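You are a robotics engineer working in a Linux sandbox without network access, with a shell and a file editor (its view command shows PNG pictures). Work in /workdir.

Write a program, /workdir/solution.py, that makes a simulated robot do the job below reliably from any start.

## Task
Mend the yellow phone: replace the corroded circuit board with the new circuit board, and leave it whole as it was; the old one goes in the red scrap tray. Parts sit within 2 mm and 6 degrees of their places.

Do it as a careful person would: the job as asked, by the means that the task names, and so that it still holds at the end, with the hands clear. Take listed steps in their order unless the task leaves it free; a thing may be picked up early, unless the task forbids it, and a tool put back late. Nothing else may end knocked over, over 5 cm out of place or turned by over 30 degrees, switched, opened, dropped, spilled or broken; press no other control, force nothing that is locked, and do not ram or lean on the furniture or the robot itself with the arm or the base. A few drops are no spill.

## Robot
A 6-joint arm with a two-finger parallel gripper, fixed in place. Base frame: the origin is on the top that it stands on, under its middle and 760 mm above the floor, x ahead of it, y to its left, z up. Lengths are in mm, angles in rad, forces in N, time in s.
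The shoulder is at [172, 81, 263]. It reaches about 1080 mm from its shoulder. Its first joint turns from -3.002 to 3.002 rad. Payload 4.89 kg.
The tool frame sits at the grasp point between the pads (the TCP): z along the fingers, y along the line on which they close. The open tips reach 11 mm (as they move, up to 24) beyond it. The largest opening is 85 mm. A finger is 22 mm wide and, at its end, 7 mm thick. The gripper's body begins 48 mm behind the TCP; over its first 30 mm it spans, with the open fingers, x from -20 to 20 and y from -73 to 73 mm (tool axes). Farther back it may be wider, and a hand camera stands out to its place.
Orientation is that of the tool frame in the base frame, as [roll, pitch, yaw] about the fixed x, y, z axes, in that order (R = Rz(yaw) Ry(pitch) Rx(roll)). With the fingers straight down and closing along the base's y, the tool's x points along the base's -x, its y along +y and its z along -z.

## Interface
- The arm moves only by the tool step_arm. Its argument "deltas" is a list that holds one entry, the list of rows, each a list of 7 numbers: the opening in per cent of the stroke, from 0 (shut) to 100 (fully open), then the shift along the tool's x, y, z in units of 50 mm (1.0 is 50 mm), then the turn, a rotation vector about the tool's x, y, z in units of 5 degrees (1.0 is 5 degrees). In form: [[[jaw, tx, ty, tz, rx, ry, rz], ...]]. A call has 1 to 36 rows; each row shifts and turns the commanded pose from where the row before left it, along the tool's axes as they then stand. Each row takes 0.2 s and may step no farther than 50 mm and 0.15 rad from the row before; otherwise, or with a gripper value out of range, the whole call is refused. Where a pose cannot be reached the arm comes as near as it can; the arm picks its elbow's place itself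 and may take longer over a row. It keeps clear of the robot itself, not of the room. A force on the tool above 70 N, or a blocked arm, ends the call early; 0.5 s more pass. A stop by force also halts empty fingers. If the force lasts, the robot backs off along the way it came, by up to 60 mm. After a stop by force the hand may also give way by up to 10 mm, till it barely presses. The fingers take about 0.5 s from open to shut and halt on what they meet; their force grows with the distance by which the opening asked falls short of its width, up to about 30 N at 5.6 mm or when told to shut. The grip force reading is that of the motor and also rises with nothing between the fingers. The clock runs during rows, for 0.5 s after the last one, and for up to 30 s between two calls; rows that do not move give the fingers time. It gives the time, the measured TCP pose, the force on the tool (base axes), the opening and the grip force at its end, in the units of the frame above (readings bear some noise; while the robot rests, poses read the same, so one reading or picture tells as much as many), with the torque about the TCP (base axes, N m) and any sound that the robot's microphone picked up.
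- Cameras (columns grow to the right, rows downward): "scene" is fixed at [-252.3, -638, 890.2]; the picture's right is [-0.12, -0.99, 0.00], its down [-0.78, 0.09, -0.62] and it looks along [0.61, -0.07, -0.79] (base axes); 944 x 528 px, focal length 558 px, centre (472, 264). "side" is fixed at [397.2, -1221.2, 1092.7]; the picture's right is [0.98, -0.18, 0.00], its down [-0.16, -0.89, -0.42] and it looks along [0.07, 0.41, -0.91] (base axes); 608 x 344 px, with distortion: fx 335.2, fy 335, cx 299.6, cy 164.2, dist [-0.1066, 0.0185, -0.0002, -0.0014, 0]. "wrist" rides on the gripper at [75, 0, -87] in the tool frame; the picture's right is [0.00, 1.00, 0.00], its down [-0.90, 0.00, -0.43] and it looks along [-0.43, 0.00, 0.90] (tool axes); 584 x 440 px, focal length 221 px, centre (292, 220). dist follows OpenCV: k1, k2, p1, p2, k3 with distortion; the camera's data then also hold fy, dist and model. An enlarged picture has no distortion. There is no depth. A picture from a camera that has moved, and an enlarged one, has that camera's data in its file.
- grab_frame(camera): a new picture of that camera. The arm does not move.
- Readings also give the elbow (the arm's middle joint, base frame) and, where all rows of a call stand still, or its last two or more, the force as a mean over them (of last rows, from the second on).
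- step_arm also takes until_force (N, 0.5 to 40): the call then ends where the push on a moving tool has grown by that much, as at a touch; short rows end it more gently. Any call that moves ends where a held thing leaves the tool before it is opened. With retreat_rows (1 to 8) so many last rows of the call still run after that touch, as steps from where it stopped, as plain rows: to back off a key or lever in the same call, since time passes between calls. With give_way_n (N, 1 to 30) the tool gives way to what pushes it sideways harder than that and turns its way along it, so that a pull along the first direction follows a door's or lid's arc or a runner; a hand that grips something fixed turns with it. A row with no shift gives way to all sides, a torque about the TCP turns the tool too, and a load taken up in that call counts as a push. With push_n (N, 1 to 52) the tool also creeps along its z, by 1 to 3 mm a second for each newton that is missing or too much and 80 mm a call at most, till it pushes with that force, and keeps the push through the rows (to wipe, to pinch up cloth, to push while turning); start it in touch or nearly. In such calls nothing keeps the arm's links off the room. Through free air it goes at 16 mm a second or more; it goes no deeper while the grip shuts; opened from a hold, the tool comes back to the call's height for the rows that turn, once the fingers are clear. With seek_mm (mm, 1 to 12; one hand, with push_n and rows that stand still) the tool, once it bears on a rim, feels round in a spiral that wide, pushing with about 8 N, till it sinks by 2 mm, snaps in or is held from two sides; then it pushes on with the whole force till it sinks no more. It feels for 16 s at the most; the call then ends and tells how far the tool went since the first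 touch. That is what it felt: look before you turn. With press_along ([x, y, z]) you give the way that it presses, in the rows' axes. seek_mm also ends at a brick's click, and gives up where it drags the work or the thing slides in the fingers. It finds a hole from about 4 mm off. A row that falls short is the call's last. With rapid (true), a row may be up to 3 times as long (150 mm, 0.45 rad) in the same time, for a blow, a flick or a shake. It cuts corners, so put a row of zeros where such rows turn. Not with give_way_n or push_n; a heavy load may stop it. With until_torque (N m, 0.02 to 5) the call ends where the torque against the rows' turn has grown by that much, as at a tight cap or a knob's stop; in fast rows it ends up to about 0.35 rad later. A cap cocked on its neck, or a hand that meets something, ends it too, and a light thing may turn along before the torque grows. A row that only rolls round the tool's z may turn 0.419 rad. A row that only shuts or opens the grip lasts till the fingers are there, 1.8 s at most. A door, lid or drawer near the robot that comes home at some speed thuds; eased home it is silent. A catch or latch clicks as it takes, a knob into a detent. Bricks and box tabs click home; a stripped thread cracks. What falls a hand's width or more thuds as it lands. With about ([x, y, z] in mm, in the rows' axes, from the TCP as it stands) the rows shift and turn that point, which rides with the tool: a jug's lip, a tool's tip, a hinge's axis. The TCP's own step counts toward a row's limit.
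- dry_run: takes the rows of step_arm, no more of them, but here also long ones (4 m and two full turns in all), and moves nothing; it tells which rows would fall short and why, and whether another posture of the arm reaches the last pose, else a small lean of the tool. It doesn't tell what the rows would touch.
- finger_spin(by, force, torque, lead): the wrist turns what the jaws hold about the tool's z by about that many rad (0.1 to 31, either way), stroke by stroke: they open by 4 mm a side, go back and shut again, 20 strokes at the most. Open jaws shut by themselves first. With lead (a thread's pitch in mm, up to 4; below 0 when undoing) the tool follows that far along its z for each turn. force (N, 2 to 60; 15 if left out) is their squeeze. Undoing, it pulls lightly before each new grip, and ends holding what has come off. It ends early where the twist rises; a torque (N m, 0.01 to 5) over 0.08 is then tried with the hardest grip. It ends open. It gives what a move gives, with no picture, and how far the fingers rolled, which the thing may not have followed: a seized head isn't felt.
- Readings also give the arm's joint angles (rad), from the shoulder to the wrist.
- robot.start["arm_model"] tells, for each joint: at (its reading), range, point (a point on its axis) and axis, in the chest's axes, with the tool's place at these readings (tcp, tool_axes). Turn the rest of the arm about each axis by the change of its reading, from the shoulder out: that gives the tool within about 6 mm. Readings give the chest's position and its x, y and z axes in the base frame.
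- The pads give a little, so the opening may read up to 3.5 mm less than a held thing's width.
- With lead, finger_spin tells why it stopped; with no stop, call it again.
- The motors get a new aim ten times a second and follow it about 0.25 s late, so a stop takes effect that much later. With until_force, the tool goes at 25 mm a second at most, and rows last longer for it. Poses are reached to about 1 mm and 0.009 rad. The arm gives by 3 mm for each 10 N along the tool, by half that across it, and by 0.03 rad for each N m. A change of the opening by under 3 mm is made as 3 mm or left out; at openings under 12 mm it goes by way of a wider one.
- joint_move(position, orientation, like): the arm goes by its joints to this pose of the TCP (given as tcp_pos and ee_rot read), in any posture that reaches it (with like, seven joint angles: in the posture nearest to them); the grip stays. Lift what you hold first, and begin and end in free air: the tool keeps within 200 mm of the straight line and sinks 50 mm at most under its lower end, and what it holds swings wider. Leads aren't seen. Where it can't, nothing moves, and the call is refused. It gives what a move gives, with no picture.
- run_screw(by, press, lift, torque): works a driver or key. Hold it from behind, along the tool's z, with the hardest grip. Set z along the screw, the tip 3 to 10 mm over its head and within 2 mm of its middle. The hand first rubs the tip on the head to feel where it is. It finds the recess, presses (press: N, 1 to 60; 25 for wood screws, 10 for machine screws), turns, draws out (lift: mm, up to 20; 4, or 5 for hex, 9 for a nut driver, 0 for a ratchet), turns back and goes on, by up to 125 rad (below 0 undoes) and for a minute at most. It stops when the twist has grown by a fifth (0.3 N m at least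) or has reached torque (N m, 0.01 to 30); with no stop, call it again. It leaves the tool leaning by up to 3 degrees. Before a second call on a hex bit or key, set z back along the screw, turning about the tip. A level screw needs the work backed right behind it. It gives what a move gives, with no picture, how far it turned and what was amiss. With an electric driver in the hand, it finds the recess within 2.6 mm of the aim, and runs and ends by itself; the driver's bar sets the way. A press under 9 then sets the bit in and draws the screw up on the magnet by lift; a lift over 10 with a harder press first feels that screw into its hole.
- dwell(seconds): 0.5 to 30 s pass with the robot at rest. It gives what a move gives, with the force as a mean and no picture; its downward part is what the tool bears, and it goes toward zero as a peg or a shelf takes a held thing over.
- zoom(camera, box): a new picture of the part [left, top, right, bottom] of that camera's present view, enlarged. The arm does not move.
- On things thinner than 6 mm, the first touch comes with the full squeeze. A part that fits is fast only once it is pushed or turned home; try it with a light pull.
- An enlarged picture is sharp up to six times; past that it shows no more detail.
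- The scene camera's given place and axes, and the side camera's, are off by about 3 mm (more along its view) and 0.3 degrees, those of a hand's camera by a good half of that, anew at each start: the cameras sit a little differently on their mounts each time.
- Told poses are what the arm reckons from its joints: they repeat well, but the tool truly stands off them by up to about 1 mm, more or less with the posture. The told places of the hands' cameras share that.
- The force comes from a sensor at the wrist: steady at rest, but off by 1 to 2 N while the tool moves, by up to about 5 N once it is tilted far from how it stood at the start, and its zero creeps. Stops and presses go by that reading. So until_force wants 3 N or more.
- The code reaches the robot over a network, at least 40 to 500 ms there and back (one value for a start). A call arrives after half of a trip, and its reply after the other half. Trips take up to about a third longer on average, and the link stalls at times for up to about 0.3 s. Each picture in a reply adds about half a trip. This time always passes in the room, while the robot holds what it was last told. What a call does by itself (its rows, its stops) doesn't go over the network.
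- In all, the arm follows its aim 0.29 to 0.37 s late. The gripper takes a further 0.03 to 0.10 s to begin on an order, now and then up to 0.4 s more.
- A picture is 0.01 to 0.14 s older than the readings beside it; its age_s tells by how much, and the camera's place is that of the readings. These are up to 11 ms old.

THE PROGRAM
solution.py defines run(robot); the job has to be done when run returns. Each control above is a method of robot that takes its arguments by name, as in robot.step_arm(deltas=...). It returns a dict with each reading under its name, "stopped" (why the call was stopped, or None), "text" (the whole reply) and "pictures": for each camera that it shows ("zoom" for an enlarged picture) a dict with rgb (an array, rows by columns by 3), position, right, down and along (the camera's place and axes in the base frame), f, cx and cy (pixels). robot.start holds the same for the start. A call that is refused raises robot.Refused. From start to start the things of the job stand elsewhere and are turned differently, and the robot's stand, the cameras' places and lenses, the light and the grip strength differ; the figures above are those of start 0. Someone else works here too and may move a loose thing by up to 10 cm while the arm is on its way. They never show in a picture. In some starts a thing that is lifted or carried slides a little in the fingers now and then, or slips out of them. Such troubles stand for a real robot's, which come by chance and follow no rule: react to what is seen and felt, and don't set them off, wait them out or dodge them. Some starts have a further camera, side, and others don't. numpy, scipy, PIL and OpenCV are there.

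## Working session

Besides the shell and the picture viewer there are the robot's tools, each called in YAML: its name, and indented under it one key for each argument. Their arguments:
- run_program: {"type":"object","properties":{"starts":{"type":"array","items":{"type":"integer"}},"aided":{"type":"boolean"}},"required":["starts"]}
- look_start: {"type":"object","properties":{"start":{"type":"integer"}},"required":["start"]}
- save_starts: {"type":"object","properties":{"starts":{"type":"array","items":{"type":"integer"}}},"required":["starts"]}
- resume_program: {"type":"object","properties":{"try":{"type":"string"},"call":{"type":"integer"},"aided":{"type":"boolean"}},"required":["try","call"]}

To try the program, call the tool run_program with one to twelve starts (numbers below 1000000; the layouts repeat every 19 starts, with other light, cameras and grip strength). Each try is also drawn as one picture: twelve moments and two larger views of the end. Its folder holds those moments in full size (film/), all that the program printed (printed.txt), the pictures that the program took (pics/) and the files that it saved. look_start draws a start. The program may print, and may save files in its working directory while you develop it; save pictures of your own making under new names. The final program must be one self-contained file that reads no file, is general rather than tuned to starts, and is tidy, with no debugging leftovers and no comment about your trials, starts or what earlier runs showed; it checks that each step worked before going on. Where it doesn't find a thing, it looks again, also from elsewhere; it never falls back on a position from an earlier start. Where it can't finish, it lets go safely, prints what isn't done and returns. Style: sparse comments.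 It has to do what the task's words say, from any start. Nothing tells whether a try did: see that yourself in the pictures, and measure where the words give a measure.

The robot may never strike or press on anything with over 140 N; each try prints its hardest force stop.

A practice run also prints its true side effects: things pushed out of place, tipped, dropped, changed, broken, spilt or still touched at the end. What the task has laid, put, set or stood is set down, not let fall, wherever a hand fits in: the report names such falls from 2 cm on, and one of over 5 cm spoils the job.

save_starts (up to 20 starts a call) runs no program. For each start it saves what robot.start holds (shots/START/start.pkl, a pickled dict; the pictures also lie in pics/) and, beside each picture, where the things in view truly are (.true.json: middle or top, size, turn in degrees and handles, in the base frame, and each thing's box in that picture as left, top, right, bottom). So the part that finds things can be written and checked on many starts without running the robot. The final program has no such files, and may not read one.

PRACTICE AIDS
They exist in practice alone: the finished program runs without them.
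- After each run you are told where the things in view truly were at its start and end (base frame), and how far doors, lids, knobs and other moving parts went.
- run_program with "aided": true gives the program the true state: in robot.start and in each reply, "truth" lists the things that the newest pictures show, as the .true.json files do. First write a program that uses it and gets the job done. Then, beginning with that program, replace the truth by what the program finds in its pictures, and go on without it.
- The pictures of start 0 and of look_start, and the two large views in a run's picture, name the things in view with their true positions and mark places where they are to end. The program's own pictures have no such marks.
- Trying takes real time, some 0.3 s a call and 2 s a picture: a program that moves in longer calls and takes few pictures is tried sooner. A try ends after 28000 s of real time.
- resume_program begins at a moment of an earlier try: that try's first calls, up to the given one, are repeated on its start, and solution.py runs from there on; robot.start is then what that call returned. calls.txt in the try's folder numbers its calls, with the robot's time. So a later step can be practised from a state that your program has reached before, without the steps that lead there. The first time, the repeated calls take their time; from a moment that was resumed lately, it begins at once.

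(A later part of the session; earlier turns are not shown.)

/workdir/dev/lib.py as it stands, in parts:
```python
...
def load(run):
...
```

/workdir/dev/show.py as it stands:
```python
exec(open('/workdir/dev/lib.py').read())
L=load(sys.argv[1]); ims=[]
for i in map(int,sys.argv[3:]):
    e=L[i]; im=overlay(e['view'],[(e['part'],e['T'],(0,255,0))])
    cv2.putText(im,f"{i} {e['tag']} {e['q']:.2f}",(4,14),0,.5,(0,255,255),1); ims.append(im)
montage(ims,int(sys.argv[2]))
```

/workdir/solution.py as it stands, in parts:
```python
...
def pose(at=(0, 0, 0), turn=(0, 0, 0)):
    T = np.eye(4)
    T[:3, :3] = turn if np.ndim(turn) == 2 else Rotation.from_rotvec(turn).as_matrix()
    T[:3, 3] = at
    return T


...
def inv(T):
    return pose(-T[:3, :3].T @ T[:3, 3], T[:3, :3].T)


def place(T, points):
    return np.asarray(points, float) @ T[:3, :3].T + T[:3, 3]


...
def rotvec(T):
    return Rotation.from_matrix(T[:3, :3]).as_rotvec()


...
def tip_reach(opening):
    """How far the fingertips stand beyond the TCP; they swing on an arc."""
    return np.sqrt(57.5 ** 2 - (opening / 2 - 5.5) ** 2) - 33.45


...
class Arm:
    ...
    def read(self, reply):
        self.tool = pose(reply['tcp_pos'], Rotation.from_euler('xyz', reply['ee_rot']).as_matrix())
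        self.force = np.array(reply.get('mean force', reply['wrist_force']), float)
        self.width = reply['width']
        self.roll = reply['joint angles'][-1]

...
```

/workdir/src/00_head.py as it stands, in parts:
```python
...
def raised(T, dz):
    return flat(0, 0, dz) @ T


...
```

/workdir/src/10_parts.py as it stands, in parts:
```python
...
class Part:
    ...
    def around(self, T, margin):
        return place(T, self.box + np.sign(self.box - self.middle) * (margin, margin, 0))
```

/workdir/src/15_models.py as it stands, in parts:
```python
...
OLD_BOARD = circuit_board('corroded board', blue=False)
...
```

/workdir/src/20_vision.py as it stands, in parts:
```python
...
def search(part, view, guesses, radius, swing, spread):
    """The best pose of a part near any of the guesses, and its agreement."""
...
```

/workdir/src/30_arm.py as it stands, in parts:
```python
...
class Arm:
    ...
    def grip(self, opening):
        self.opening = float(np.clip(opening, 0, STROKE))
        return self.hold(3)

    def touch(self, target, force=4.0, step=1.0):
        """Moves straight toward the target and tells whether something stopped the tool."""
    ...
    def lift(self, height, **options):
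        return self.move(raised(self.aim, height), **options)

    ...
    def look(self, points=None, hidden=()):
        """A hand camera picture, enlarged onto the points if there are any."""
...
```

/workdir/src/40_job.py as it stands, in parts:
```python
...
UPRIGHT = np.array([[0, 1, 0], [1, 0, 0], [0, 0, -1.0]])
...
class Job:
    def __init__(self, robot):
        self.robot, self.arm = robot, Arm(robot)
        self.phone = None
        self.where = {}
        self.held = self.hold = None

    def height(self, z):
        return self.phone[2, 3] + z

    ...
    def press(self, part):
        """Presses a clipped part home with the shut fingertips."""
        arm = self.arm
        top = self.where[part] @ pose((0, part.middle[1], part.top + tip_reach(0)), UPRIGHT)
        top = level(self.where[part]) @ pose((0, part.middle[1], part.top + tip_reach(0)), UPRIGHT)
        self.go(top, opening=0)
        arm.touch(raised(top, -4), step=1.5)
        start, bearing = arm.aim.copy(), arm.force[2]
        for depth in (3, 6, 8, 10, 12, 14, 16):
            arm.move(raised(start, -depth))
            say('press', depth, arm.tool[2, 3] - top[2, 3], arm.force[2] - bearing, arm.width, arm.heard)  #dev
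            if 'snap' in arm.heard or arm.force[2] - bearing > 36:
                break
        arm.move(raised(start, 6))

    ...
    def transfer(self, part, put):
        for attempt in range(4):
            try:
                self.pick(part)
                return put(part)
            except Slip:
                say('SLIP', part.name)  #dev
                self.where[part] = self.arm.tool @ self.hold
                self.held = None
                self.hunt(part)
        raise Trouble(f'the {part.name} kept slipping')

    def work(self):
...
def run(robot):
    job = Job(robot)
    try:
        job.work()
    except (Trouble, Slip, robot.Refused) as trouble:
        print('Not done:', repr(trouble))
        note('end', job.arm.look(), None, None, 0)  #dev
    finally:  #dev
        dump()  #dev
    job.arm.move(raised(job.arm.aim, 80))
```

```bash
cd /workdir; head -42 runs/014_start3/printed.txt; python dev/show.py 014 3 20 21 38 39 40 41
```

```text
5 [0] phone shell [ 500.37 -533.11   53.28] r[ -0.1  -0.  -45.1] 1.00 
8 [1] view shell [ 502.6  -533.76   53.34] r[  0.1  -0.1 -45.1] 1.00 
12 [2] view shell [ 499.45 -531.11   53.26] r[ -0.1   0.  -45. ] 1.00 
15 [3] view shell [ 502.48 -527.87   53.26] r[ -0.3   0.1 -45. ] 1.00 
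21 calib [ 502.46 -530.91    0.13] [ -0.07   0.04 -45.1 ] [2.13 0.74 3.8  2.29 0.16 1.04] [np.float64(1.0), np.float64(1.0), np.float64(1.0)]
23 [4] survey new board [-205.56    0.08   15.76] r[ 0.2 -0.2 -0. ] 0.96 
23 [5] survey scrap tray [-190.33  -38.74   30.  ] r[0.  0.  0.9] 0.11 
23 [6] survey new board [273.94  15.37  16.74] r[ 0.  -0.3 -1.5] 0.26 
23 [7] survey scrap tray [199.22  -0.1   30.55] r[-0. -0.  0.] 0.62 
30 [8] locate shell [-0.07 -0.03 50.07] r[-0.1 -0.1  0. ] 1.00 
34 pull 0 2.60 -2.04 pop
37 spot shell -102.00 0.00 26.00
40 [9] in hand shell [ 0.06 -0.25 -0.29] r[-0.   0.   0.1] 1.00 
44 set down shell 0.48
48 [10] locate battery [-0.13  8.45 47.46] r[ 0.1 -0.1 -0. ] 0.96 
53 spot battery 100.00 8.00 26.00
55 [11] in hand battery [0.16 0.15 0.02] r[-0.4 -0.1  0.2] 0.99 
60 set down battery 0.37
64 [12] locate loudspeaker [-0.19 45.47 47.67] r[ 0.2  0.1 -0.1] 0.99 
68 pull 0 3.10 -0.82 pop
71 spot loudspeaker 100.00 74.00 24.00
72 [13] in hand loudspeaker [ 0.33 -0.07 -0.  ] r[ 0.3 -0.1 -0.3] 1.00 
77 set down loudspeaker 0.27
81 [14] locate camera cover [ -0.07 -37.18  47.7 ] r[ 0.  -0.2  0. ] 0.99 
86 pull 0 3.10 -0.62 pop
88 spot camera cover 94.00 -62.00 18.00
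90 [15] in hand camera cover [ 0.06  0.01 -0.23] r[-0.1  0.   0.1] 1.00 
94 set down camera cover 0.27
99 [16] locate camera block [ -0.67 -47.3   45.09] r[ 0.1 -0.   0.1] 1.00 
104 spot camera block -70.00 -84.00 16.00
106 [17] in hand camera block [0.71 0.37 0.03] r[ 0.1 -0.  -0. ] 1.00 
110 set down camera block 0.42
114 [18] locate corroded board [ 0.16 -0.2  40.31] r[ 0.2 -0.2 -0.2] 0.94 
122 [19] tray scrap tray [199.67   0.01  29.69] r[-0.2 -0.1 -0.1] 0.99 
128 set down corroded board 1.42
135 [20] chassis chassis [-0.33  1.16 38.22] r[-0.3 -0.2 -0.1] 0.84 
136 [21] chassis chassis [-0.12  0.34 38.58] r[-0.3 -0.3 -0.1] 0.85 
139 [22] locate new board [-204.95   -0.71   16.34] r[ 0.1 -0.2 -0. ] 0.96 
148 [23] in hand new board [-0.06  0.08  0.56] r[ 0.1 -0.4  0. ] 0.95 
152 touch new board [ 0.15 -0.16  0.21] [-0.1  0.   0.5] 
153 bear new board [ 0.22 -0.23  0.21] [-0.3  0.3  3. ] 
158 [24] placed new board [ 0.21 -0.11 -0.02] r[ 0.2 -0.1  0. ] 0.95 
```

View /tmp/m.png

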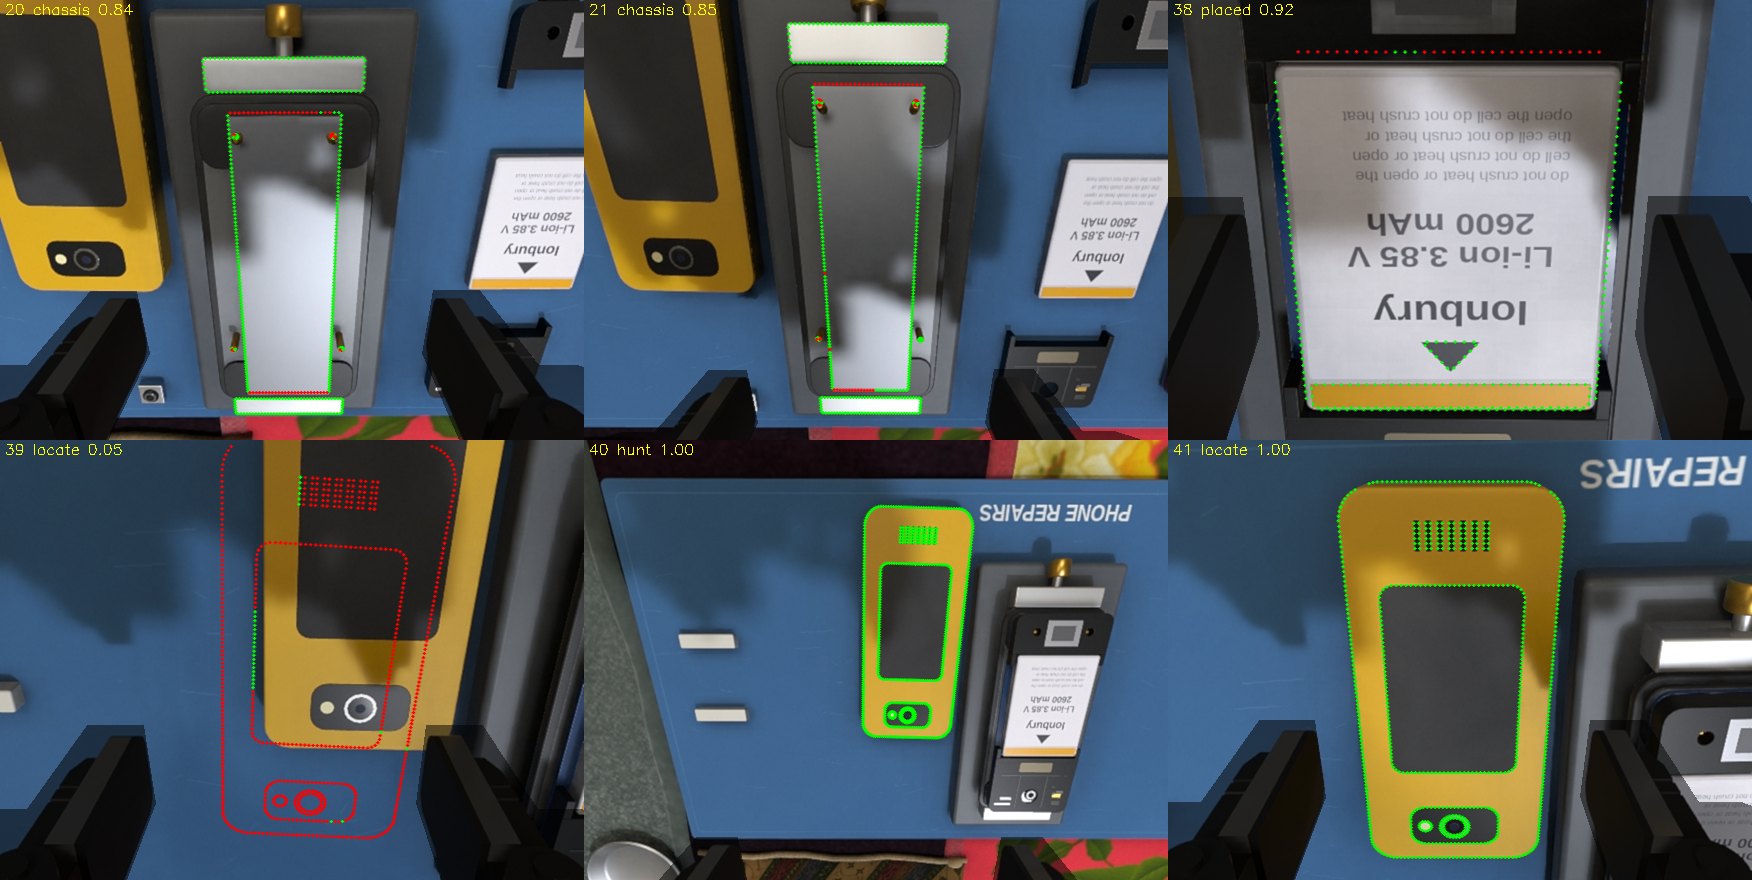

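```bash
cd /workdir; cat > dev/devlog.py <<'EOF'


import pickle
np.set_printoptions(precision=2, suppress=True, linewidth=170)
LOG, TRACE, REF, NOW, JOB = [], [], [np.eye(4)], [0, 0], [None]


def set_ref(T):
    REF[0] = T


def say(*a, loud=False):
    text = ' '.join(f'{v:.2f}' if isinstance(v, (float, np.floating)) else str(v) for v in a)
    if loud: print(f'{NOW[0]:.0f}', text)
    TRACE.append(f'## {NOW[0]:.0f} c{NOW[1]} ' + text)


def trace(r, options):
    NOW[0] = r['t']
    p = place(inv(REF[0]), r['tcp_pos'])
    TRACE.append(f"{r['t']} c{NOW[1]} {p} {r['ee_rot']} F{r['wrist_force']} M{r['wrist_torque']} w{r['width']} g{r['gripper_force']} {options or ''} {(r['stopped'] or '')[:60]} {r.get('heard', '')} |J{r['joint angles']}")
    if r['stopped'] and 'as was asked' not in r['stopped']: say('STOP', p, r['stopped'][:70], loud=True)
    if 'thud' in str(r.get('heard', '')): say('HEARD', r['heard'], loud=True)


def snapshot():
    job = JOB[0]
    name = lambda v: ('PART', v.name) if isinstance(v, Part) else v
    def enc(v):
        if isinstance(v, dict): return {name(k): enc(x) for k, x in v.items()}
        if isinstance(v, (list, set)): return type(v)(enc(x) for x in v)
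        if isinstance(v, np.ndarray): return v.copy()
        return name(v)
    import zlib
    return zlib.compress(pickle.dumps(({k: enc(v) for k, v in vars(job).items() if k not in ('robot', 'arm')},
            {k: enc(v) for k, v in vars(job.arm).items() if k != 'robot'})))


def restore(robot, blob):
    import zlib
    a, b = pickle.loads(zlib.decompress(blob))
    parts = {p.name: p for p in globals().values() if isinstance(p, Part)}
    name = lambda v: parts[v[1]] if isinstance(v, tuple) and len(v) == 2 and isinstance(v[0], str) and v[0] == 'PART' else v
    def dec(v):
        if isinstance(v, dict): return {name(k): dec(x) for k, x in v.items()}
        if isinstance(v, (list, set)): return type(v)(dec(x) for x in v)
        return name(v)
    if 'wrist' not in robot.start.get('pictures', {}):
        robot.start['pictures'] = robot.grab_frame(camera='wrist')['pictures']
    job = Job(robot)
    vars(job).update({k: dec(v) for k, v in a.items()})
    vars(job.arm).update({k: dec(v) for k, v in b.items()})
    set_ref(job.phone)
    return job


class Counted:
    def __init__(self, robot):
        self._r = robot
    def __getattr__(self, k):
        v = getattr(self._r, k)
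        if k in ('step_arm', 'zoom', 'grab_frame', 'dwell', 'dry_run', 'joint_move'):
            def f(**kw):
                NOW[1] += 1
                return v(**kw)
            return f
        return v


def watch(job):
    JOB[0] = job
    job.robot = job.arm.robot = Counted(job.robot)


def note(tag, view, part, T, q, extra='', ref=None, loud=False):
    text = ''
    if T is not None:
        D = inv(REF[0] if ref is None else ref) @ T
        text = f"{np.round(place(D, part.middle) - (part.middle if ref is not None or tag == 'placed' else 0), 1)} r{np.round(np.degrees(rotvec(D)), 1)}"
    say(f'[{len(LOG)}]', tag, part and part.name, text, float(q), extra, loud=loud or tag in ('hunt',))
    LOG.append(dict(tag=tag, rgb=view.rgb.astype(np.uint8), clear=np.packbits(view.clear), told=view.told, focal=view.focal, centre=view.centre, dist=view.dist,
                    mount=view.mount.copy(), tool=getattr(view, 'tool', None), part=part and part.name, T=T, q=q, phone=REF[0], call=NOW[1], state=snapshot()))


def dump():
    pickle.dump(LOG, open('log.pkl', 'wb'))
    open('trace.txt', 'w').write('\n'.join(TRACE))
EOF
cat > dev/build.py <<'EOF'
import glob,sys,re,pickle
src=''.join(open(f).read() for f in sorted(glob.glob('/workdir/src/*.py')))
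if 'final' in sys.argv:
    src=''.join(l for l in src.splitlines(True) if not l.rstrip().endswith('#dev')).rstrip()+'\n'
else:
    src+=open('/workdir/dev/devlog.py').read()
for f in sys.argv[1:]:
    if f.endswith('.py'): src+='\n\n'+open(f).read()
    if ':' in f:
        r,i=f.split(':'); d=glob.glob(f'/workdir/runs/{r}*')[0]
        e=pickle.load(open(d+'/log.pkl','rb'))[int(i)]
        src+=f"\n\nSTATE = {e['state']!r}\n"; print('resume',d[9:],'call',e['call'])
compile(src,'solution','exec')
open('/workdir/solution.py','w').write(src)
print(len(src.splitlines()),'lines')
EOF
python - <<'EOF'
p='/workdir/src/40_job.py'; s=open(p).read()
s=s.replace("""        self.held = self.hold = None

""","""        self.held = self.hold = None
        watch(self)  #dev

""",1)
s=s.replace("say('SLIP', part.name)  #dev","say('SLIP', part.name, loud=True)  #dev")
s=s.replace("""        job.work()
""","""        job.work()
        print('done')  #dev
""")
s=s.replace("""        top = self.where[part] @ pose((0, part.middle[1], part.top + tip_reach(0)), UPRIGHT)
""","")
open(p,'w').write(s)
EOF
python dev/build.py; grep -n "STOP\|left the" runs/007_start1/trace.txt runs/008_start0/trace.txt | cut -c1-200; grep -B4 -m1 "left the" runs/007_start1/trace.txt | cut -c1-200; grep -B4 -m1 "left the" runs/008_start0/trace.txt | cut -c1-200; head -5 runs/014_start3/calls.txt | cut -c1-150
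```

```text
975 lines
runs/007_start1/trace.txt:41:70.0 [-81.14 -71.45  74.32] [3.14, -0.003, 1.569] F[0.8, -0.2, 0.5] M[0.02, 0.12, 0.01] w37.2 g0.1  stopped in row 4: the held thing left the tool; the commande 
runs/007_start1/trace.txt:42:## STOP stopped in row 4: the held thing left the tool; the commanded pose is now the measured one
runs/008_start0/trace.txt:109:137.3 [197.49   0.63  87.77] [3.136, 0.0, 0.775] F[0.1, 0.7, -0.3] M[-0.1, 0.02, 0.0] w42.9 g0.1  stopped in row 6: the held thing left the tool; the commande 
runs/008_start0/trace.txt:110:## STOP stopped in row 6: the held thing left the tool; the commanded pose is now the measured one
65.0 [ 0.86  7.95 64.22] [-3.14, 0.0, 1.569] F[0.6, 0.6, 1.1] M[-0.08, 0.11, 0.0] w44.9 g32.2   
67.3 [ 0.96  7.95 71.82] [-3.14, 0.0, 1.569] F[0.0, -0.3, -0.4] M[0.03, 0.01, 0.0] w44.9 g32.7   
## spot battery -82.00 -72.00 0.00
68.5 [ 0.86  8.15 73.52] [-3.14, 0.0, 1.569] F[-0.4, -0.3, -0.9] M[0.04, -0.06, 0.0] w44.9 g32.1   
70.0 [-81.14 -71.45  74.32] [3.14, -0.003, 1.569] F[0.8, -0.2, 0.5] M[0.02, 0.12, 0.01] w37.2 g0.1  stopped in row 4: the held thing left the tool; the commande 
130.1 [-0.57  0.4  56.57] [-3.141, -0.007, 0.775] F[0.0, 0.2, -0.6] M[-0.03, 0.01, 0.0] w60.1 g0.1   
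132.2 [-1.35  0.05 56.87] [3.136, 0.0, 0.775] F[-0.1, 0.3, -0.8] M[-0.04, -0.01, 0.0] w51.3 g28.9   
134.1 [-1.49  0.05 64.77] [3.136, 0.0, 0.775] F[0.2, 0.5, -0.9] M[-0.07, 0.02, -0.01] w50.8 g29.6   
135.2 [-1.28 -0.16 73.27] [3.136, 0.0, 0.775] F[0.3, 0.6, -1.0] M[-0.09, 0.05, -0.01] w50.8 g29.4   
137.3 [197.49   0.63  87.77] [3.136, 0.0, 0.775] F[0.1, 0.7, -0.3] M[-0.1, 0.02, 0.0] w42.9 g0.1  stopped in row 6: the held thing left the tool; the commande 
1 5.2 s step_arm
2 5.2 s zoom
3 8.0 s step_arm
4 8.1 s zoom
5 11.5 s step_arm
```

run_program:
  starts: [4,5,6,7,8,9]

```text
start 4: the program ran to its end; ended at 161 s after 106 calls; force stops 0; side effects: none; picture: runs/015_start4/film.png
truly, at the start (base frame, mm): new circuit board middle [425.0, -20.0, 17.0], turned 180.0 degrees; phone shell middle [630.0, -20.0, 43.0], turned 180.0 degrees; red scrap tray top [830.0, -20.0, 12.0], turned 180.0 degrees; phone holder middle [630.0, -20.0, 26.0], turned 180.0 degrees; blue repair mat middle [630.0, -10.0, 8.0], turned 180.0 degrees; screw dish middle [325.0, -165.0, 7.0], turned 180.0 degrees
truly, at the end (base frame, mm): new circuit board middle [425.0, -20.0, 17.0], turned 180.0 degrees; camera block middle [723.0, -92.0, 14.0], turned -180.0 degrees; battery pack middle [730.0, -12.0, 11.0], turned -180.0 degrees; camera cover middle [550.0, 76.0, 12.0], turned -180.0 degrees; loudspeaker middle [731.0, 54.0, 12.0], turned -180.0 degrees; phone shell middle [530.0, -19.0, 15.0], turned 180.0 degrees; corroded circuit board middle [723.0, -45.0, 15.0], turned -180.0 degrees; red scrap tray top [830.0, -20.0, 12.0], turned 180.0 degrees; phone holder middle [630.0, -20.0, 26.0], turned -180.0 degrees; scrap tray middle [830.0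, -20.0, 19.0], turned 180.0 degrees; blue repair mat middle [630.0, -10.0, 8.0], turned 180.0 degrees; opening strip middle [869.0, -329.0, 12.0], turned -175.0 degrees; bit wallet middle [698.0, -395.0, 18.0], turned 177.0 degrees; tweezer leg middle [918.0, -339.0, 16.0], turned to -0.0 degrees (shut 0.0, open 3.0); wallet flap middle [595.0, -389.0, 13.0], turned to 0.0 degrees (shut 178.0, open 0.0); pointed spudger middle [897.0, -380.0, 15.0], turned -171.0 degrees
truly, parts that move: wallet flap turns from 178 (shut) to 0 (open) degrees: 0 at the start, 0 to 0 on the way, 0 at the end; tweezer leg turns from 0 (shut) to 3 (open) degrees: -0 at the start, -0 to -0 on the way, -0 at the end; temperature dial turns from 0 (shut) to 120 (open) degrees: 0 at the start, 0 to 0 on the way, 0 at the end
116 [18] hunt camera block [ 93.7 -72.9  15.5] r[7.4 1.2 0.6] 0.88 
Not done: Trouble('the camera block could not be gripped')

start 5: the program ran to its end; ended at 311 s after 232 calls; force stops 0; side effects: none; picture: runs/015_start5/film.png
truly, at the start (base frame, mm): new circuit board middle [357.0, -385.0, 17.0], turned 135.0 degrees; phone shell middle [502.0, -530.0, 43.0], turned 135.0 degrees; red scrap tray top [643.0, -672.0, 12.0], turned 135.0 degrees
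truly, at the end (base frame, mm): new circuit board middle [502.0, -531.0, 40.0], turned 135.0 degrees; phone shell middle [502.0, -530.0, 43.0], turned 135.0 degrees; corroded circuit board middle [644.0, -672.0, 14.0], turned 135.0 degrees; red scrap tray top [644.0, -672.0, 12.0], turned 135.0 degrees; phone holder middle [502.0, -530.0, 26.0], turned 135.0 degrees; blue repair mat middle [509.0, -523.0, 8.0], turned 135.0 degrees; scrap tray middle [644.0, -672.0, 19.0], turned 135.0 degrees; screw dish middle [184.0, -417.0, 7.0], turned 135.0 degrees; star bit middle [280.0, -792.0, 16.0], turned 132.0 degrees; cross bit middle [284.0, -799.0, 16.0], turned 132.0 degrees; flat bit middle [290.0, -804.0, 16.0], turned 132.0 degrees; star bit middle [296.0, -809.0, 16.0], turned 132.0 degrees; cross bit middle [300.0, -815.0, 16.0], turned 132.0 degrees; flat bit middle [305.0, -820.0, 16.0], turned 132.0 degrees; wallet flap middle [217.0, -767.0, 13.0], turned to 0.0 degrees (shut 178.0, open 0.0); flat bit middle [338.0, -861.0, 16.0], turned 132.0 degrees
truly, parts that move: wallet flap turns from 178 (shut) to 0 (open) degrees: 0 at the start, 0 to 0 on the way, 0 at the end; tweezer leg turns from 0 (shut) to 3 (open) degrees: -0 at the start, -0 to -0 on the way, -0 at the end
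276 [41] hunt shell [-114.8   50.2   22.6] r[-0.3  0.   0.2] 1.00 
308 STOP [-0.56 -0.06 79.97] stopped in row 1: the held thing left the tool; the commanded pose is 
done

start 6: the program ran to its end; ended at 292 s after 223 calls; force stops 0; side effects: none; picture: runs/015_start6/film.png
truly, at the start (base frame, mm): new circuit board middle [425.0, -20.0, 17.0], turned 180.0 degrees; phone shell middle [630.0, -20.0, 43.0], turned 180.0 degrees; red scrap tray top [830.0, -20.0, 12.0], turned 180.0 degrees; phone holder middle [630.0, -20.0, 26.0], turned 180.0 degrees; blue repair mat middle [630.0, -10.0, 8.0], turned 180.0 degrees
truly, at the end (base frame, mm): new circuit board middle [630.0, -20.0, 40.0], turned 180.0 degrees; phone shell middle [630.0, -20.0, 43.0], turned 180.0 degrees; corroded circuit board middle [830.0, -20.0, 14.0], turned 180.0 degrees; red scrap tray top [830.0, -20.0, 12.0], turned 180.0 degrees; phone holder middle [630.0, -20.0, 26.0], turned 180.0 degrees; blue repair mat middle [630.0, -10.0, 8.0], turned -180.0 degrees; scrap tray middle [830.0, -20.0, 19.0], turned 180.0 degrees; screw dish middle [325.0, -165.0, 7.0], turned 180.0 degrees; star bit middle [659.0, -362.0, 16.0], turned 177.0 degrees; wallet flap middle [595.0, -389.0, 13.0], turned to 0.0 degrees (shut 178.0, open 0.0); bit wallet middle [698.0, -395.0, 18.0], turned 177.0 degrees; star bit middle [653.0, -407.0, 16.0], turned 177.0 degrees; cross bit middle [661.0, -406.0, 16.0], turned 177.0 degrees; flat bit middle [668.0, -406.0, 16.0], turned 177.0 degrees; opening strip middle [869.0, -329.0, 12.0], turned -175.0 degrees; star bit middle [675.0, -407.0, 16.0], turned 177.0 degrees
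truly, parts that move: wallet flap turns from 178 (shut) to 0 (open) degrees: 0 at the start, 0 to 0 on the way, 0 at the end; tweezer leg turns from 0 (shut) to 3 (open) degrees: -0 at the start, -0 to -0 on the way, -0 at the end; temperature dial turns from 0 (shut) to 120 (open) degrees: 0 at the start, 0 to 0 on the way, 0 at the end
done

start 7: the program ran to its end; ended at 304 s after 227 calls; force stops 0; side effects: none; picture: runs/015_start7/film.png
truly, at the start (base frame, mm): new circuit board middle [375.0, -20.0, 17.0], turned 180.0 degrees; phone shell middle [580.0, -20.0, 43.0], turned 180.0 degrees; red scrap tray top [780.0, -20.0, 12.0], turned 180.0 degrees; warming plate middle [190.0, -380.0, 35.0], turned -178.0 degrees; temperature dial middle [172.0, -263.0, 30.0], turned to 0.0 degrees (shut 0.0, open 120.0); warming plate switch middle [135.0, -272.0, 31.0], turned to -12.0 degrees (shut -12.0, open 12.0); screw dish middle [275.0, -165.0, 7.0], turned 180.0 degrees; wallet flap middle [545.0, -389.0, 13.0], turned to 0.0 degrees (shut 178.0, open 0.0); battery clip middle [8.0, -322.0, 53.0], turned to -0.0 degrees (shut 0.0, open 100.0); battery charger middle [10.0, -290.0, 27.0], turned 177.0 degrees
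truly, at the end (base frame, mm): new circuit board middle [580.0, -20.0, 40.0], turned -179.0 degrees; phone shell middle [580.0, -20.0, 43.0], turned 180.0 degrees; corroded circuit board middle [780.0, -20.0, 14.0], turned 180.0 degrees; red scrap tray top [780.0, -20.0, 12.0], turned 180.0 degrees; phone holder middle [580.0, -20.0, 26.0], turned 180.0 degrees; blue repair mat middle [580.0, -10.0, 8.0], turned -180.0 degrees; scrap tray middle [780.0, -20.0, 19.0], turned 180.0 degrees; screw dish middle [275.0, -165.0, 7.0], turned 180.0 degrees; wallet flap middle [545.0, -389.0, 13.0], turned to 0.0 degrees (shut 178.0, open 0.0); bit wallet middle [648.0, -395.0, 18.0], turned 177.0 degrees; opening strip middle [819.0, -329.0, 12.0], turned -175.0 degrees
truly, parts that move: temperature dial turns from 0 (shut) to 120 (open) degrees: 0 at the start, 0 to 0 on the way, 0 at the end; warming plate switch turns from -12 (shut) to 12 (open) degrees: -12 at the start, -12 to -12 on the way, -12 at the end; wallet flap turns from 178 (shut) to 0 (open) degrees: 0 at the start, 0 to 0 on the way, 0 at the end; battery clip turns from 0 (shut) to 100 (open) degrees: -0 at the start, -0 to -0 on the way, -0 at the end; tweezer leg turns from 0 (shut) to 3 (open) degrees: -0 at the start, -0 to -0 on the way, -0 at the end
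done

start 8: the program ran to its end; ended at 84 s after 59 calls; force stops 0; side effects: none; picture: runs/015_start8/film.png
truly, at the start (base frame, mm): new circuit board middle [425.0, -20.0, 17.0], turned 180.0 degrees; phone shell middle [630.0, -20.0, 43.0], turned 180.0 degrees; red scrap tray top [830.0, -20.0, 12.0], turned 180.0 degrees
truly, at the end (base frame, mm): new circuit board middle [425.0, -20.0, 17.0], turned 180.0 degrees; battery pack middle [696.0, -14.0, 11.0], turned -180.0 degrees; camera cover middle [630.0, -57.0, 44.0], turned 180.0 degrees; loudspeaker middle [630.0, 26.0, 44.0], turned 180.0 degrees; phone shell middle [529.0, -20.0, 15.0], turned 180.0 degrees; corroded circuit board middle [629.0, -20.0, 40.0], turned -180.0 degrees; red scrap tray top [830.0, -20.0, 12.0], turned 180.0 degrees; phone holder middle [630.0, -20.0, 26.0], turned 180.0 degrees; blue repair mat middle [630.0, -10.0, 8.0], turned 180.0 degrees; scrap tray middle [830.0, -20.0, 19.0], turned 180.0 degrees; opening strip middle [869.0, -330.0, 12.0], turned -175.0 degrees; bit wallet middle [698.0, -395.0, 18.0], turned 177.0 degrees; wallet flap middle [595.0, -389.0, 13.0], turned to 0.0 degrees (shut 178.0, open 0.0); tweezer leg middle [917.0, -339.0, 16.0], turned to -0.0 degrees (shut 0.0, open 3.0); tweezers middle [918.0, -348.0, 12.0], turned 164.0 degrees; screw dish middle [325.0, -165.0, 7.0], turned 180.0 degrees
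truly, parts that move: wallet flap turns from 178 (shut) to 0 (open) degrees: 0 at the start, 0 to 0 on the way, 0 at the end; tweezer leg turns from 0 (shut) to 3 (open) degrees: -0 at the start, -0 to -0 on the way, -0 at the end; temperature dial turns from 0 (shut) to 120 (open) degrees: 0 at the start, 0 to 0 on the way, 0 at the end
56 STOP [100.75   8.5   73.63] stopped in row 4: the held thing left the tool; the commanded pose is 
56 SLIP battery
58 [11] hunt battery [65.4  5.2 11.4] r[-1.   0.1  0.4] 0.98 
Not done: Trouble('the battery could not be gripped')

start 9: the program ran to its end; ended at 303 s after 222 calls; force stops 0; side effects: none; picture: runs/015_start9/film.png
truly, at the start (base frame, mm): new circuit board middle [322.0, -350.0, 17.0], turned 135.0 degrees; phone shell middle [467.0, -495.0, 43.0], turned 135.0 degrees; red scrap tray top [608.0, -636.0, 12.0], turned 135.0 degrees; phone holder middle [467.0, -495.0, 26.0], turned 135.0 degrees; blue repair mat middle [474.0, -488.0, 8.0], turned 135.0 degrees; screw dish middle [148.0, -382.0, 7.0], turned 135.0 degrees; scrap tray middle [608.0, -636.0, 19.0], turned 135.0 degrees
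truly, at the end (base frame, mm): new circuit board middle [467.0, -495.0, 40.0], turned 135.0 degrees; phone shell middle [467.0, -495.0, 43.0], turned 135.0 degrees; corroded circuit board middle [608.0, -637.0, 14.0], turned 135.0 degrees; red scrap tray top [608.0, -637.0, 12.0], turned 135.0 degrees; phone holder middle [467.0, -495.0, 26.0], turned 135.0 degrees; blue repair mat middle [474.0, -488.0, 8.0], turned 135.0 degrees; scrap tray middle [608.0, -637.0, 19.0], turned 135.0 degrees; screw dish middle [148.0, -382.0, 7.0], turned 135.0 degrees; wallet flap middle [181.0, -731.0, 13.0], turned to 0.0 degrees (shut 178.0, open 0.0); bit wallet middle [250.0, -808.0, 18.0], turned 132.0 degrees; opening strip middle [417.0, -883.0, 12.0], turned 140.0 degrees
truly, parts that move: wallet flap turns from 178 (shut) to 0 (open) degrees: 0 at the start, 0 to 0 on the way, 0 at the end; tweezer leg turns from 0 (shut) to 3 (open) degrees: -0 at the start, -0 to -0 on the way, -0 at the end; temperature dial turns from 0 (shut) to 120 (open) degrees: 0 at the start, 0 to 0 on the way, 0 at the end; charger switch turns from -12 (shut) to 12 (open) degrees: -12 at the start, -12 to -12 on the way, -12 at the end
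done
```

```bash
cd /workdir; grep "^##" runs/015_start4/trace.txt | cut -c1-150 | sed -n '14,50p'; python dev/show.py 015_start4 3 14 15 16 17 18 19
```

```text
## 46 c27 set down shell 0.53
## 50 c31 [10] locate battery [-0.1  8.5 47.5] r[-0.  -0.1 -0.1] 0.92 
## 55 c34 spot battery 100.00 8.00 26.00
## 58 c37 [11] in hand battery [0.6 0.3 0.1] r[-0.3 -0.  -0.1] 1.00 
## 63 c39 set down battery 0.29
## 68 c43 [12] locate loudspeaker [-0.1 45.5 47.6] r[ 0.1  0.  -0.2] 0.99 
## 73 c46 pull 0 3.00 -0.28 pop
## 76 c48 spot loudspeaker 100.00 74.00 24.00
## 78 c50 [13] in hand loudspeaker [-0.  -0.1 -0.1] r[ 0.5 -0.  -0.3] 1.00 
## 83 c52 set down loudspeaker 0.43
## 88 c56 [14] locate camera cover [ -0.2 -37.3  47.7] r[ 0.1 -0.2 -0. ] 0.99 
## 93 c59 pull 0 3.10 -0.95 pop
## 96 c61 spot camera cover 94.00 -62.00 18.00
## 98 c63 [15] in hand camera cover [-0.3 -0.1 -0.3] r[-0.1 -0.1  0.1] 0.98 
## 101 c64 set down camera cover 5.77
## 101 c64 spot camera cover -80.00 96.00 10.00
## 104 c67 [16] in hand camera cover [ 0.  -0.  -0.1] r[-0. -0.  0.] 0.98 
## 109 c69 set down camera cover 0.05
## 114 c73 [17] locate camera block [  8.7 -44.8  45.2] r[ 0.  -0.  -6.4] 0.18 
## 116 c75 [18] hunt camera block [ 93.7 -72.9  15.5] r[7.4 1.2 0.6] 0.88 
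## 118 c77 [19] locate camera block [ 92.9 -73.1  15.3] r[ 6.8  0.6 -0.5] 1.00 
## 127 c83 [20] locate camera block [ 93.2 -72.9  15.3] r[ 6.8  0.6 -0.3] 1.00 
## 136 c89 [21] locate camera block [ 93.2 -72.9  15.3] r[6.8 0.6 0. ] 1.00 
## 145 c95 [22] locate camera block [ 93.1 -73.   15.2] r[6.8 0.5 0.2] 1.00 
## 153 c101 [23] locate camera block [ 93.1 -73.3  15.2] r[6.8 0.5 0.2] 1.00 
## 160 c105 [24] end None  0.00 
```

View /tmp/m.png

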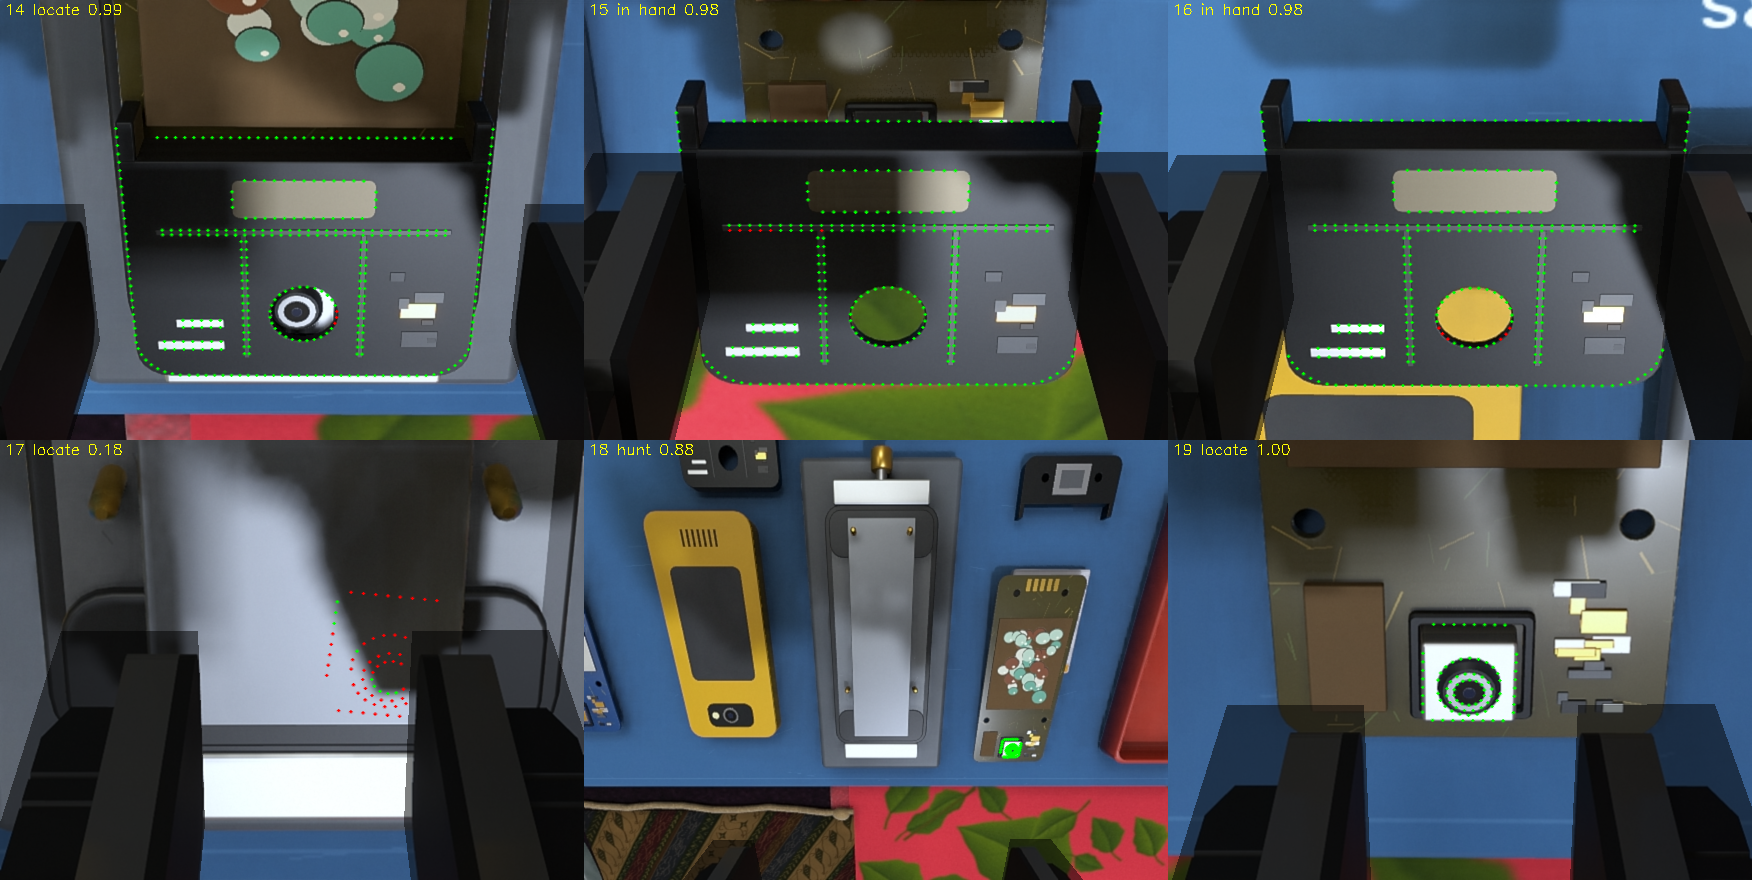

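```bash
cd /workdir; grep -A14 "c56 \[14\]" runs/015_start4/trace.txt | cut -c1-130; grep -A7 "\[14\] locate" runs/015_start6/trace.txt | cut -c1-130; for s in 4 5 6 7 8 9; do grep -h "calib\|pull" runs/015_start$s/trace.txt | cut -c1-120; done
```

```text
## 88 c56 [14] locate camera cover [ -0.2 -37.3  47.7] r[ 0.1 -0.2 -0. ] 0.99 
89.6 c57 [ -0.86 -36.96  61.83] [3.141, 0.005, 1.571] F[-0.1, 0.0, 0.5] M[0.0, -0.02, 0.01] w60.0 g0.0 {'until_force': 6}   |J[-0.
91.9 c58 [ -0.56 -37.06  62.13] [3.141, 0.005, 1.571] F[-0.1, -0.2, 0.5] M[0.02, -0.01, 0.0] w50.7 g34.5   pop |J[-0.333, 0.564, 0
92.9 c59 [ -0.96 -37.06  65.23] [3.141, 0.005, 1.571] F[0.2, -0.3, -0.5] M[0.04, 0.01, 0.0] w50.7 g34.9    |J[-0.333, 0.559, 0.0, 
## 93 c59 pull 0 3.10 -0.95 pop
94.0 c60 [ -0.96 -37.16  65.33] [3.141, 0.005, 1.571] F[0.1, 0.0, -0.3] M[-0.01, 0.0, 0.0] w50.7 g34.2    |J[-0.333, 0.559, 0.0, 1
96.1 c61 [ -0.56 -37.26  72.93] [3.141, 0.005, 1.571] F[0.1, -0.5, -0.4] M[0.04, 0.0, 0.01] w50.7 g34.7    |J[-0.333, 0.543, 0.0, 
## 96 c61 spot camera cover 94.00 -62.00 18.00
97.7 c62 [ 92.87 -62.15  73.13] [-3.136, 0.005, 1.571] F[-0.6, -0.1, -0.1] M[0.0, -0.09, 0.01] w50.7 g34.5    |J[-0.323, 0.7, 0.0,
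## 98 c63 [15] in hand camera cover [-0.3 -0.1 -0.3] r[-0.1 -0.1  0.1] 0.98 
101.0 c64 [ 94.17 -63.05  35.93] [-3.136, 0.005, 1.571] F[0.2, -0.6, 0.5] M[0.05, -0.01, 0.02] w50.7 g34.2 {'until_force': 5} stop
## 101 c64 set down camera cover 5.77
## 101 c64 spot camera cover -80.00 96.00 10.00
102.0 c65 [ 93.57 -62.05  73.93] [-3.136, 0.005, 1.571] F[0.0, 0.0, 0.2] M[0.0, -0.01, 0.0] w50.7 g34.3    |J[-0.323, 0.7, 0.0, 1.
104.3 c66 [-80.02  95.85  73.23] [-3.136, 0.005, 1.571] F[0.0, -0.2, 0.0] M[0.02, -0.02, 0.02] w50.7 g34.3    |J[-0.117, 0.426, 0.
## 81 c57 [14] locate camera cover [ -0.  -37.1  47.6] r[-0.1 -0.1  0. ] 0.99 
82.8 c58 [ -0.15 -37.19  62.13] [3.141, 0.0, 1.578] F[-0.3, 0.3, 0.3] M[-0.02, -0.05, 0.03] w60.4 g0.1 {'until_force': 6}   |J[-0.
84.3 c59 [ -0.05 -37.09  62.23] [3.139, 0.0, 1.569] F[-0.4, -0.2, 0.6] M[0.05, -0.04, 0.01] w50.8 g29.0   pop |J[-0.337, 0.564, 0.
85.2 c60 [ -0.05 -36.99  65.33] [3.139, 0.0, 1.569] F[-0.5, 0.2, -0.8] M[-0.01, -0.09, 0.0] w50.8 g28.9    |J[-0.337, 0.559, 0.0, 
## 85 c60 pull 0 3.10 -1.29 pop
86.2 c61 [ -0.05 -36.99  65.33] [3.139, 0.0, 1.569] F[-0.4, 0.1, -0.2] M[0.01, -0.05, 0.01] w50.8 g28.6    |J[-0.337, 0.559, 0.0, 
88.2 c62 [ -0.15 -37.09  72.93] [3.139, 0.0, 1.569] F[-0.2, 0.0, -0.5] M[0.02, -0.01, -0.01] w50.8 g28.4    |J[-0.337, 0.543, 0.0,
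## 88 c62 spot camera cover 92.00 -62.00 18.00
## 22 c12 calib [630.51 -19.84  -0.03] [ 0.02 -0.06 -0.07] [-1.28 -0.35 -0.3   0.33 -1.17  0.25] [np.float64(1.0), np.fl
## 35 c20 pull 0 2.70 -1.34 pop
## 73 c46 pull 0 3.00 -0.28 pop
## 93 c59 pull 0 3.10 -0.95 pop
## 20 c12 calib [ 502.23 -530.55    0.03] [ -0.13  -0.02 -45.13] [ 0.15 -0.24  1.23 -2.11 -0.9  -0.94] [np.float64(1.0),
## 32 c20 pull 0 2.70 -1.03 pop
## 67 c46 pull 0 3.00 -0.56 pop
## 86 c59 pull 0 2.90 -0.68 pop
## 21 c12 calib [629.77 -20.11  -0.13] [-0.08  0.07  0.12] [ 1.7   0.09  0.13  1.39 -0.56 -0.64] [np.float64(1.0), np.fl
## 32 c20 pull 0 0.10 -6.50 
## 33 c21 pull 0.02 2.00 -1.60 pop
## 68 c47 pull 0 3.30 -1.03 pop
## 85 c60 pull 0 3.10 -1.29 pop
## 22 c12 calib [579.74 -21.18  -0.26] [-0.16  0.06 -0.  ] [ 1.4  -1.25  1.3   3.21 -0.81 -0.2 ] [np.float64(1.0), np.fl
## 34 c20 pull 0 2.80 -1.37 pop
## 69 c46 pull 0 2.90 -0.90 pop
## 86 c59 pull 0 3.20 -0.80 pop
## 23 c12 calib [629.94 -20.21  -0.03] [-0.1   0.01 -0.05] [-1.76 -0.2   2.01 -2.2  -0.82 -1.9 ] [np.float64(1.0), np.fl
## 34 c20 pull 0 3.00 -1.39 pop
## 19 c12 calib [ 466.77 -495.55   -0.16] [ -0.11   0.02 -45.12] [-2.12  2.05  0.84  0.92 -1.49 -0.53] [np.float64(1.0),
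## 31 c20 pull 0 3.30 -1.11 pop
## 68 c46 pull 0 3.60 -0.48 pop
## 86 c59 pull 0 2.90 -0.74 pop
```

```bash
cd /workdir; cat > dev/x1.py <<'EOF'
def run(robot):
    job = restore(robot, STATE); arm = job.arm
    arm.read(robot.start); arm.aim = arm.tool.copy(); arm.opening = 43
    v = arm.look(OLD_BOARD.around(job.phone, 10))
    note('x', v, OLD_BOARD, *search(OLD_BOARD, v, [raised(job.phone, z) for z in (0, 10)], 5, .05, (3, 3, 6, .2, .2, .1)), loud=True)
    arm.lift(15)
    v = arm.look(OLD_BOARD.around(job.phone, 20))
    note('x', v, OLD_BOARD, *search(OLD_BOARD, v, [raised(job.phone, z) for z in (0, 10, 25)], 5, .05, (3, 3, 6, .2, .2, .1)), loud=True)
    dump()
EOF
python dev/build.py dev/x1.py 015_start4:14; sed -n 55,63p runs/015_start4/calls.txt
```

```text
resume runs/015_start4 call 56
989 lines
55 87.7 s step_arm
56 88.0 s zoom
57 89.6 s step_arm
58 91.9 s step_arm
59 92.9 s step_arm
60 94.0 s step_arm
61 96.1 s step_arm
62 97.7 s step_arm
63 98.0 s zoom
```

resume_program:
  try: "runs/015_start4"
  call: 61

```text
start 4: the program ran to its end; ended at 99 s after 4 calls; force stops 0; side effects: fix cover is still touched; picture: runs/016_start4/film.png
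truly, at the start (base frame, mm): new circuit board middle [425.0, -20.0, 17.0], turned 180.0 degrees; phone shell middle [630.0, -20.0, 43.0], turned 180.0 degrees; red scrap tray top [830.0, -20.0, 12.0], turned 180.0 degrees; phone holder middle [630.0, -20.0, 26.0], turned 180.0 degrees; blue repair mat middle [630.0, -10.0, 8.0], turned 180.0 degrees; screw dish middle [325.0, -165.0, 7.0], turned 180.0 degrees
truly, at the end (base frame, mm): new circuit board middle [425.0, -20.0, 17.0], turned 180.0 degrees; battery pack middle [730.0, -12.0, 11.0], turned -180.0 degrees; camera cover middle [630.0, -57.0, 70.0], turned -180.0 degrees; loudspeaker middle [731.0, 54.0, 12.0], turned -180.0 degrees; phone shell middle [530.0, -19.0, 15.0], turned 180.0 degrees; corroded circuit board middle [630.0, -20.0, 40.0], turned -180.0 degrees; red scrap tray top [830.0, -20.0, 12.0], turned 180.0 degrees; phone holder middle [630.0, -20.0, 26.0], turned -180.0 degrees; blue repair mat middle [630.0, -10.0, 8.0], turned 180.0 degrees; scrap tray middle [830.0, -20.0, 19.0], turned 180.0 degrees; screw dish middle [325.0, -165.0, 7.0], turned 180.0 degrees; wallet flap middle [595.0, -389.0, 13.0], turned to 0.0 degrees (shut 178.0, open 0.0); bit wallet middle [698.0, -395.0, 18.0], turned 177.0 degrees; opening strip middle [869.0, -329.0, 12.0], turned -175.0 degrees; tweezer leg middle [918.0, -339.0, 16.0], turned to -0.0 degrees (shut 0.0, open 3.0); pointed spudger middle [897.0, -380.0, 15.0], turned -171.0 degrees
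truly, parts that move: wallet flap turns from 178 (shut) to 0 (open) degrees: 0 at the start, 0 to 0 on the way, 0 at the end; tweezer leg turns from 0 (shut) to 3 (open) degrees: -0 at the start, -0 to -0 on the way, -0 at the end; temperature dial turns from 0 (shut) to 120 (open) degrees: 0 at the start, 0 to 0 on the way, 0 at the end
0 [0] x corroded board [-0.3 -0.4 51. ] r[-0.1 -0.2 -0. ] 0.70 
98 [1] x corroded board [-0.5 -0.2 40. ] r[ 1.  -0.8  0.2] 0.74
```

```bash
cd /workdir; python dev/show.py 016 2 0 1; cat runs/016_start4/trace.txt | cut -c1-160
```

```text
## 0 c1 [0] x corroded board [-0.3 -0.4 51. ] r[-0.1 -0.2 -0. ] 0.70 
98.1 c2 [ -0.96 -36.96  88.23] [-3.141, 0.006, 1.571] F[-0.3, -0.5, -0.3] M[0.06, -0.02, 0.0] w50.7 g34.4    |J[-0.335, 0.511, 0.0, 1.944, 2.457, 1.574, 1.237]
## 98 c3 [1] x corroded board [-0.5 -0.2 40. ] r[ 1.  -0.8  0.2] 0.74 
```

View /tmp/m.png

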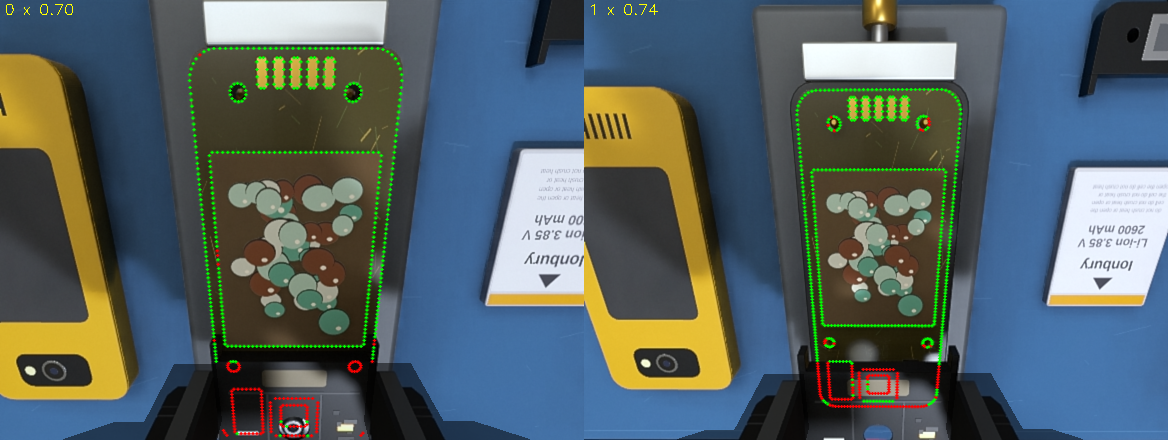

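```bash
cd /workdir; cat > dev/x1.py <<'EOF'
def run(robot):
    job = restore(robot, STATE); arm = job.arm
    T = job.phone
    for tips in (43, 42, 41, 40.5, 40):
        hand = T @ pose((0, -37, tips + tip_reach(51)), UPRIGHT)
        arm.touch(hand, 6, 4)
        arm.grip(43)
        z = arm.tool[2, 3] - T[2, 3] - tip_reach(51)
        arm.lift(3.5)
        v = arm.look(OLD_BOARD.around(job.phone, 10))
        note('x', v, OLD_BOARD, *search(OLD_BOARD, v, [raised(job.phone, z) for z in (0, 3)], 5, .05, (3, 3, 6, .2, .2, .1)), (round(z, 2), arm.heard), loud=True)
        arm.heard = ''
        arm.lift(-3.2); arm.grip(60); arm.lift(8)
    dump()
EOF
python dev/build.py dev/x1.py 015_start4:14
```

```text
resume runs/015_start4 call 56
994 lines
```

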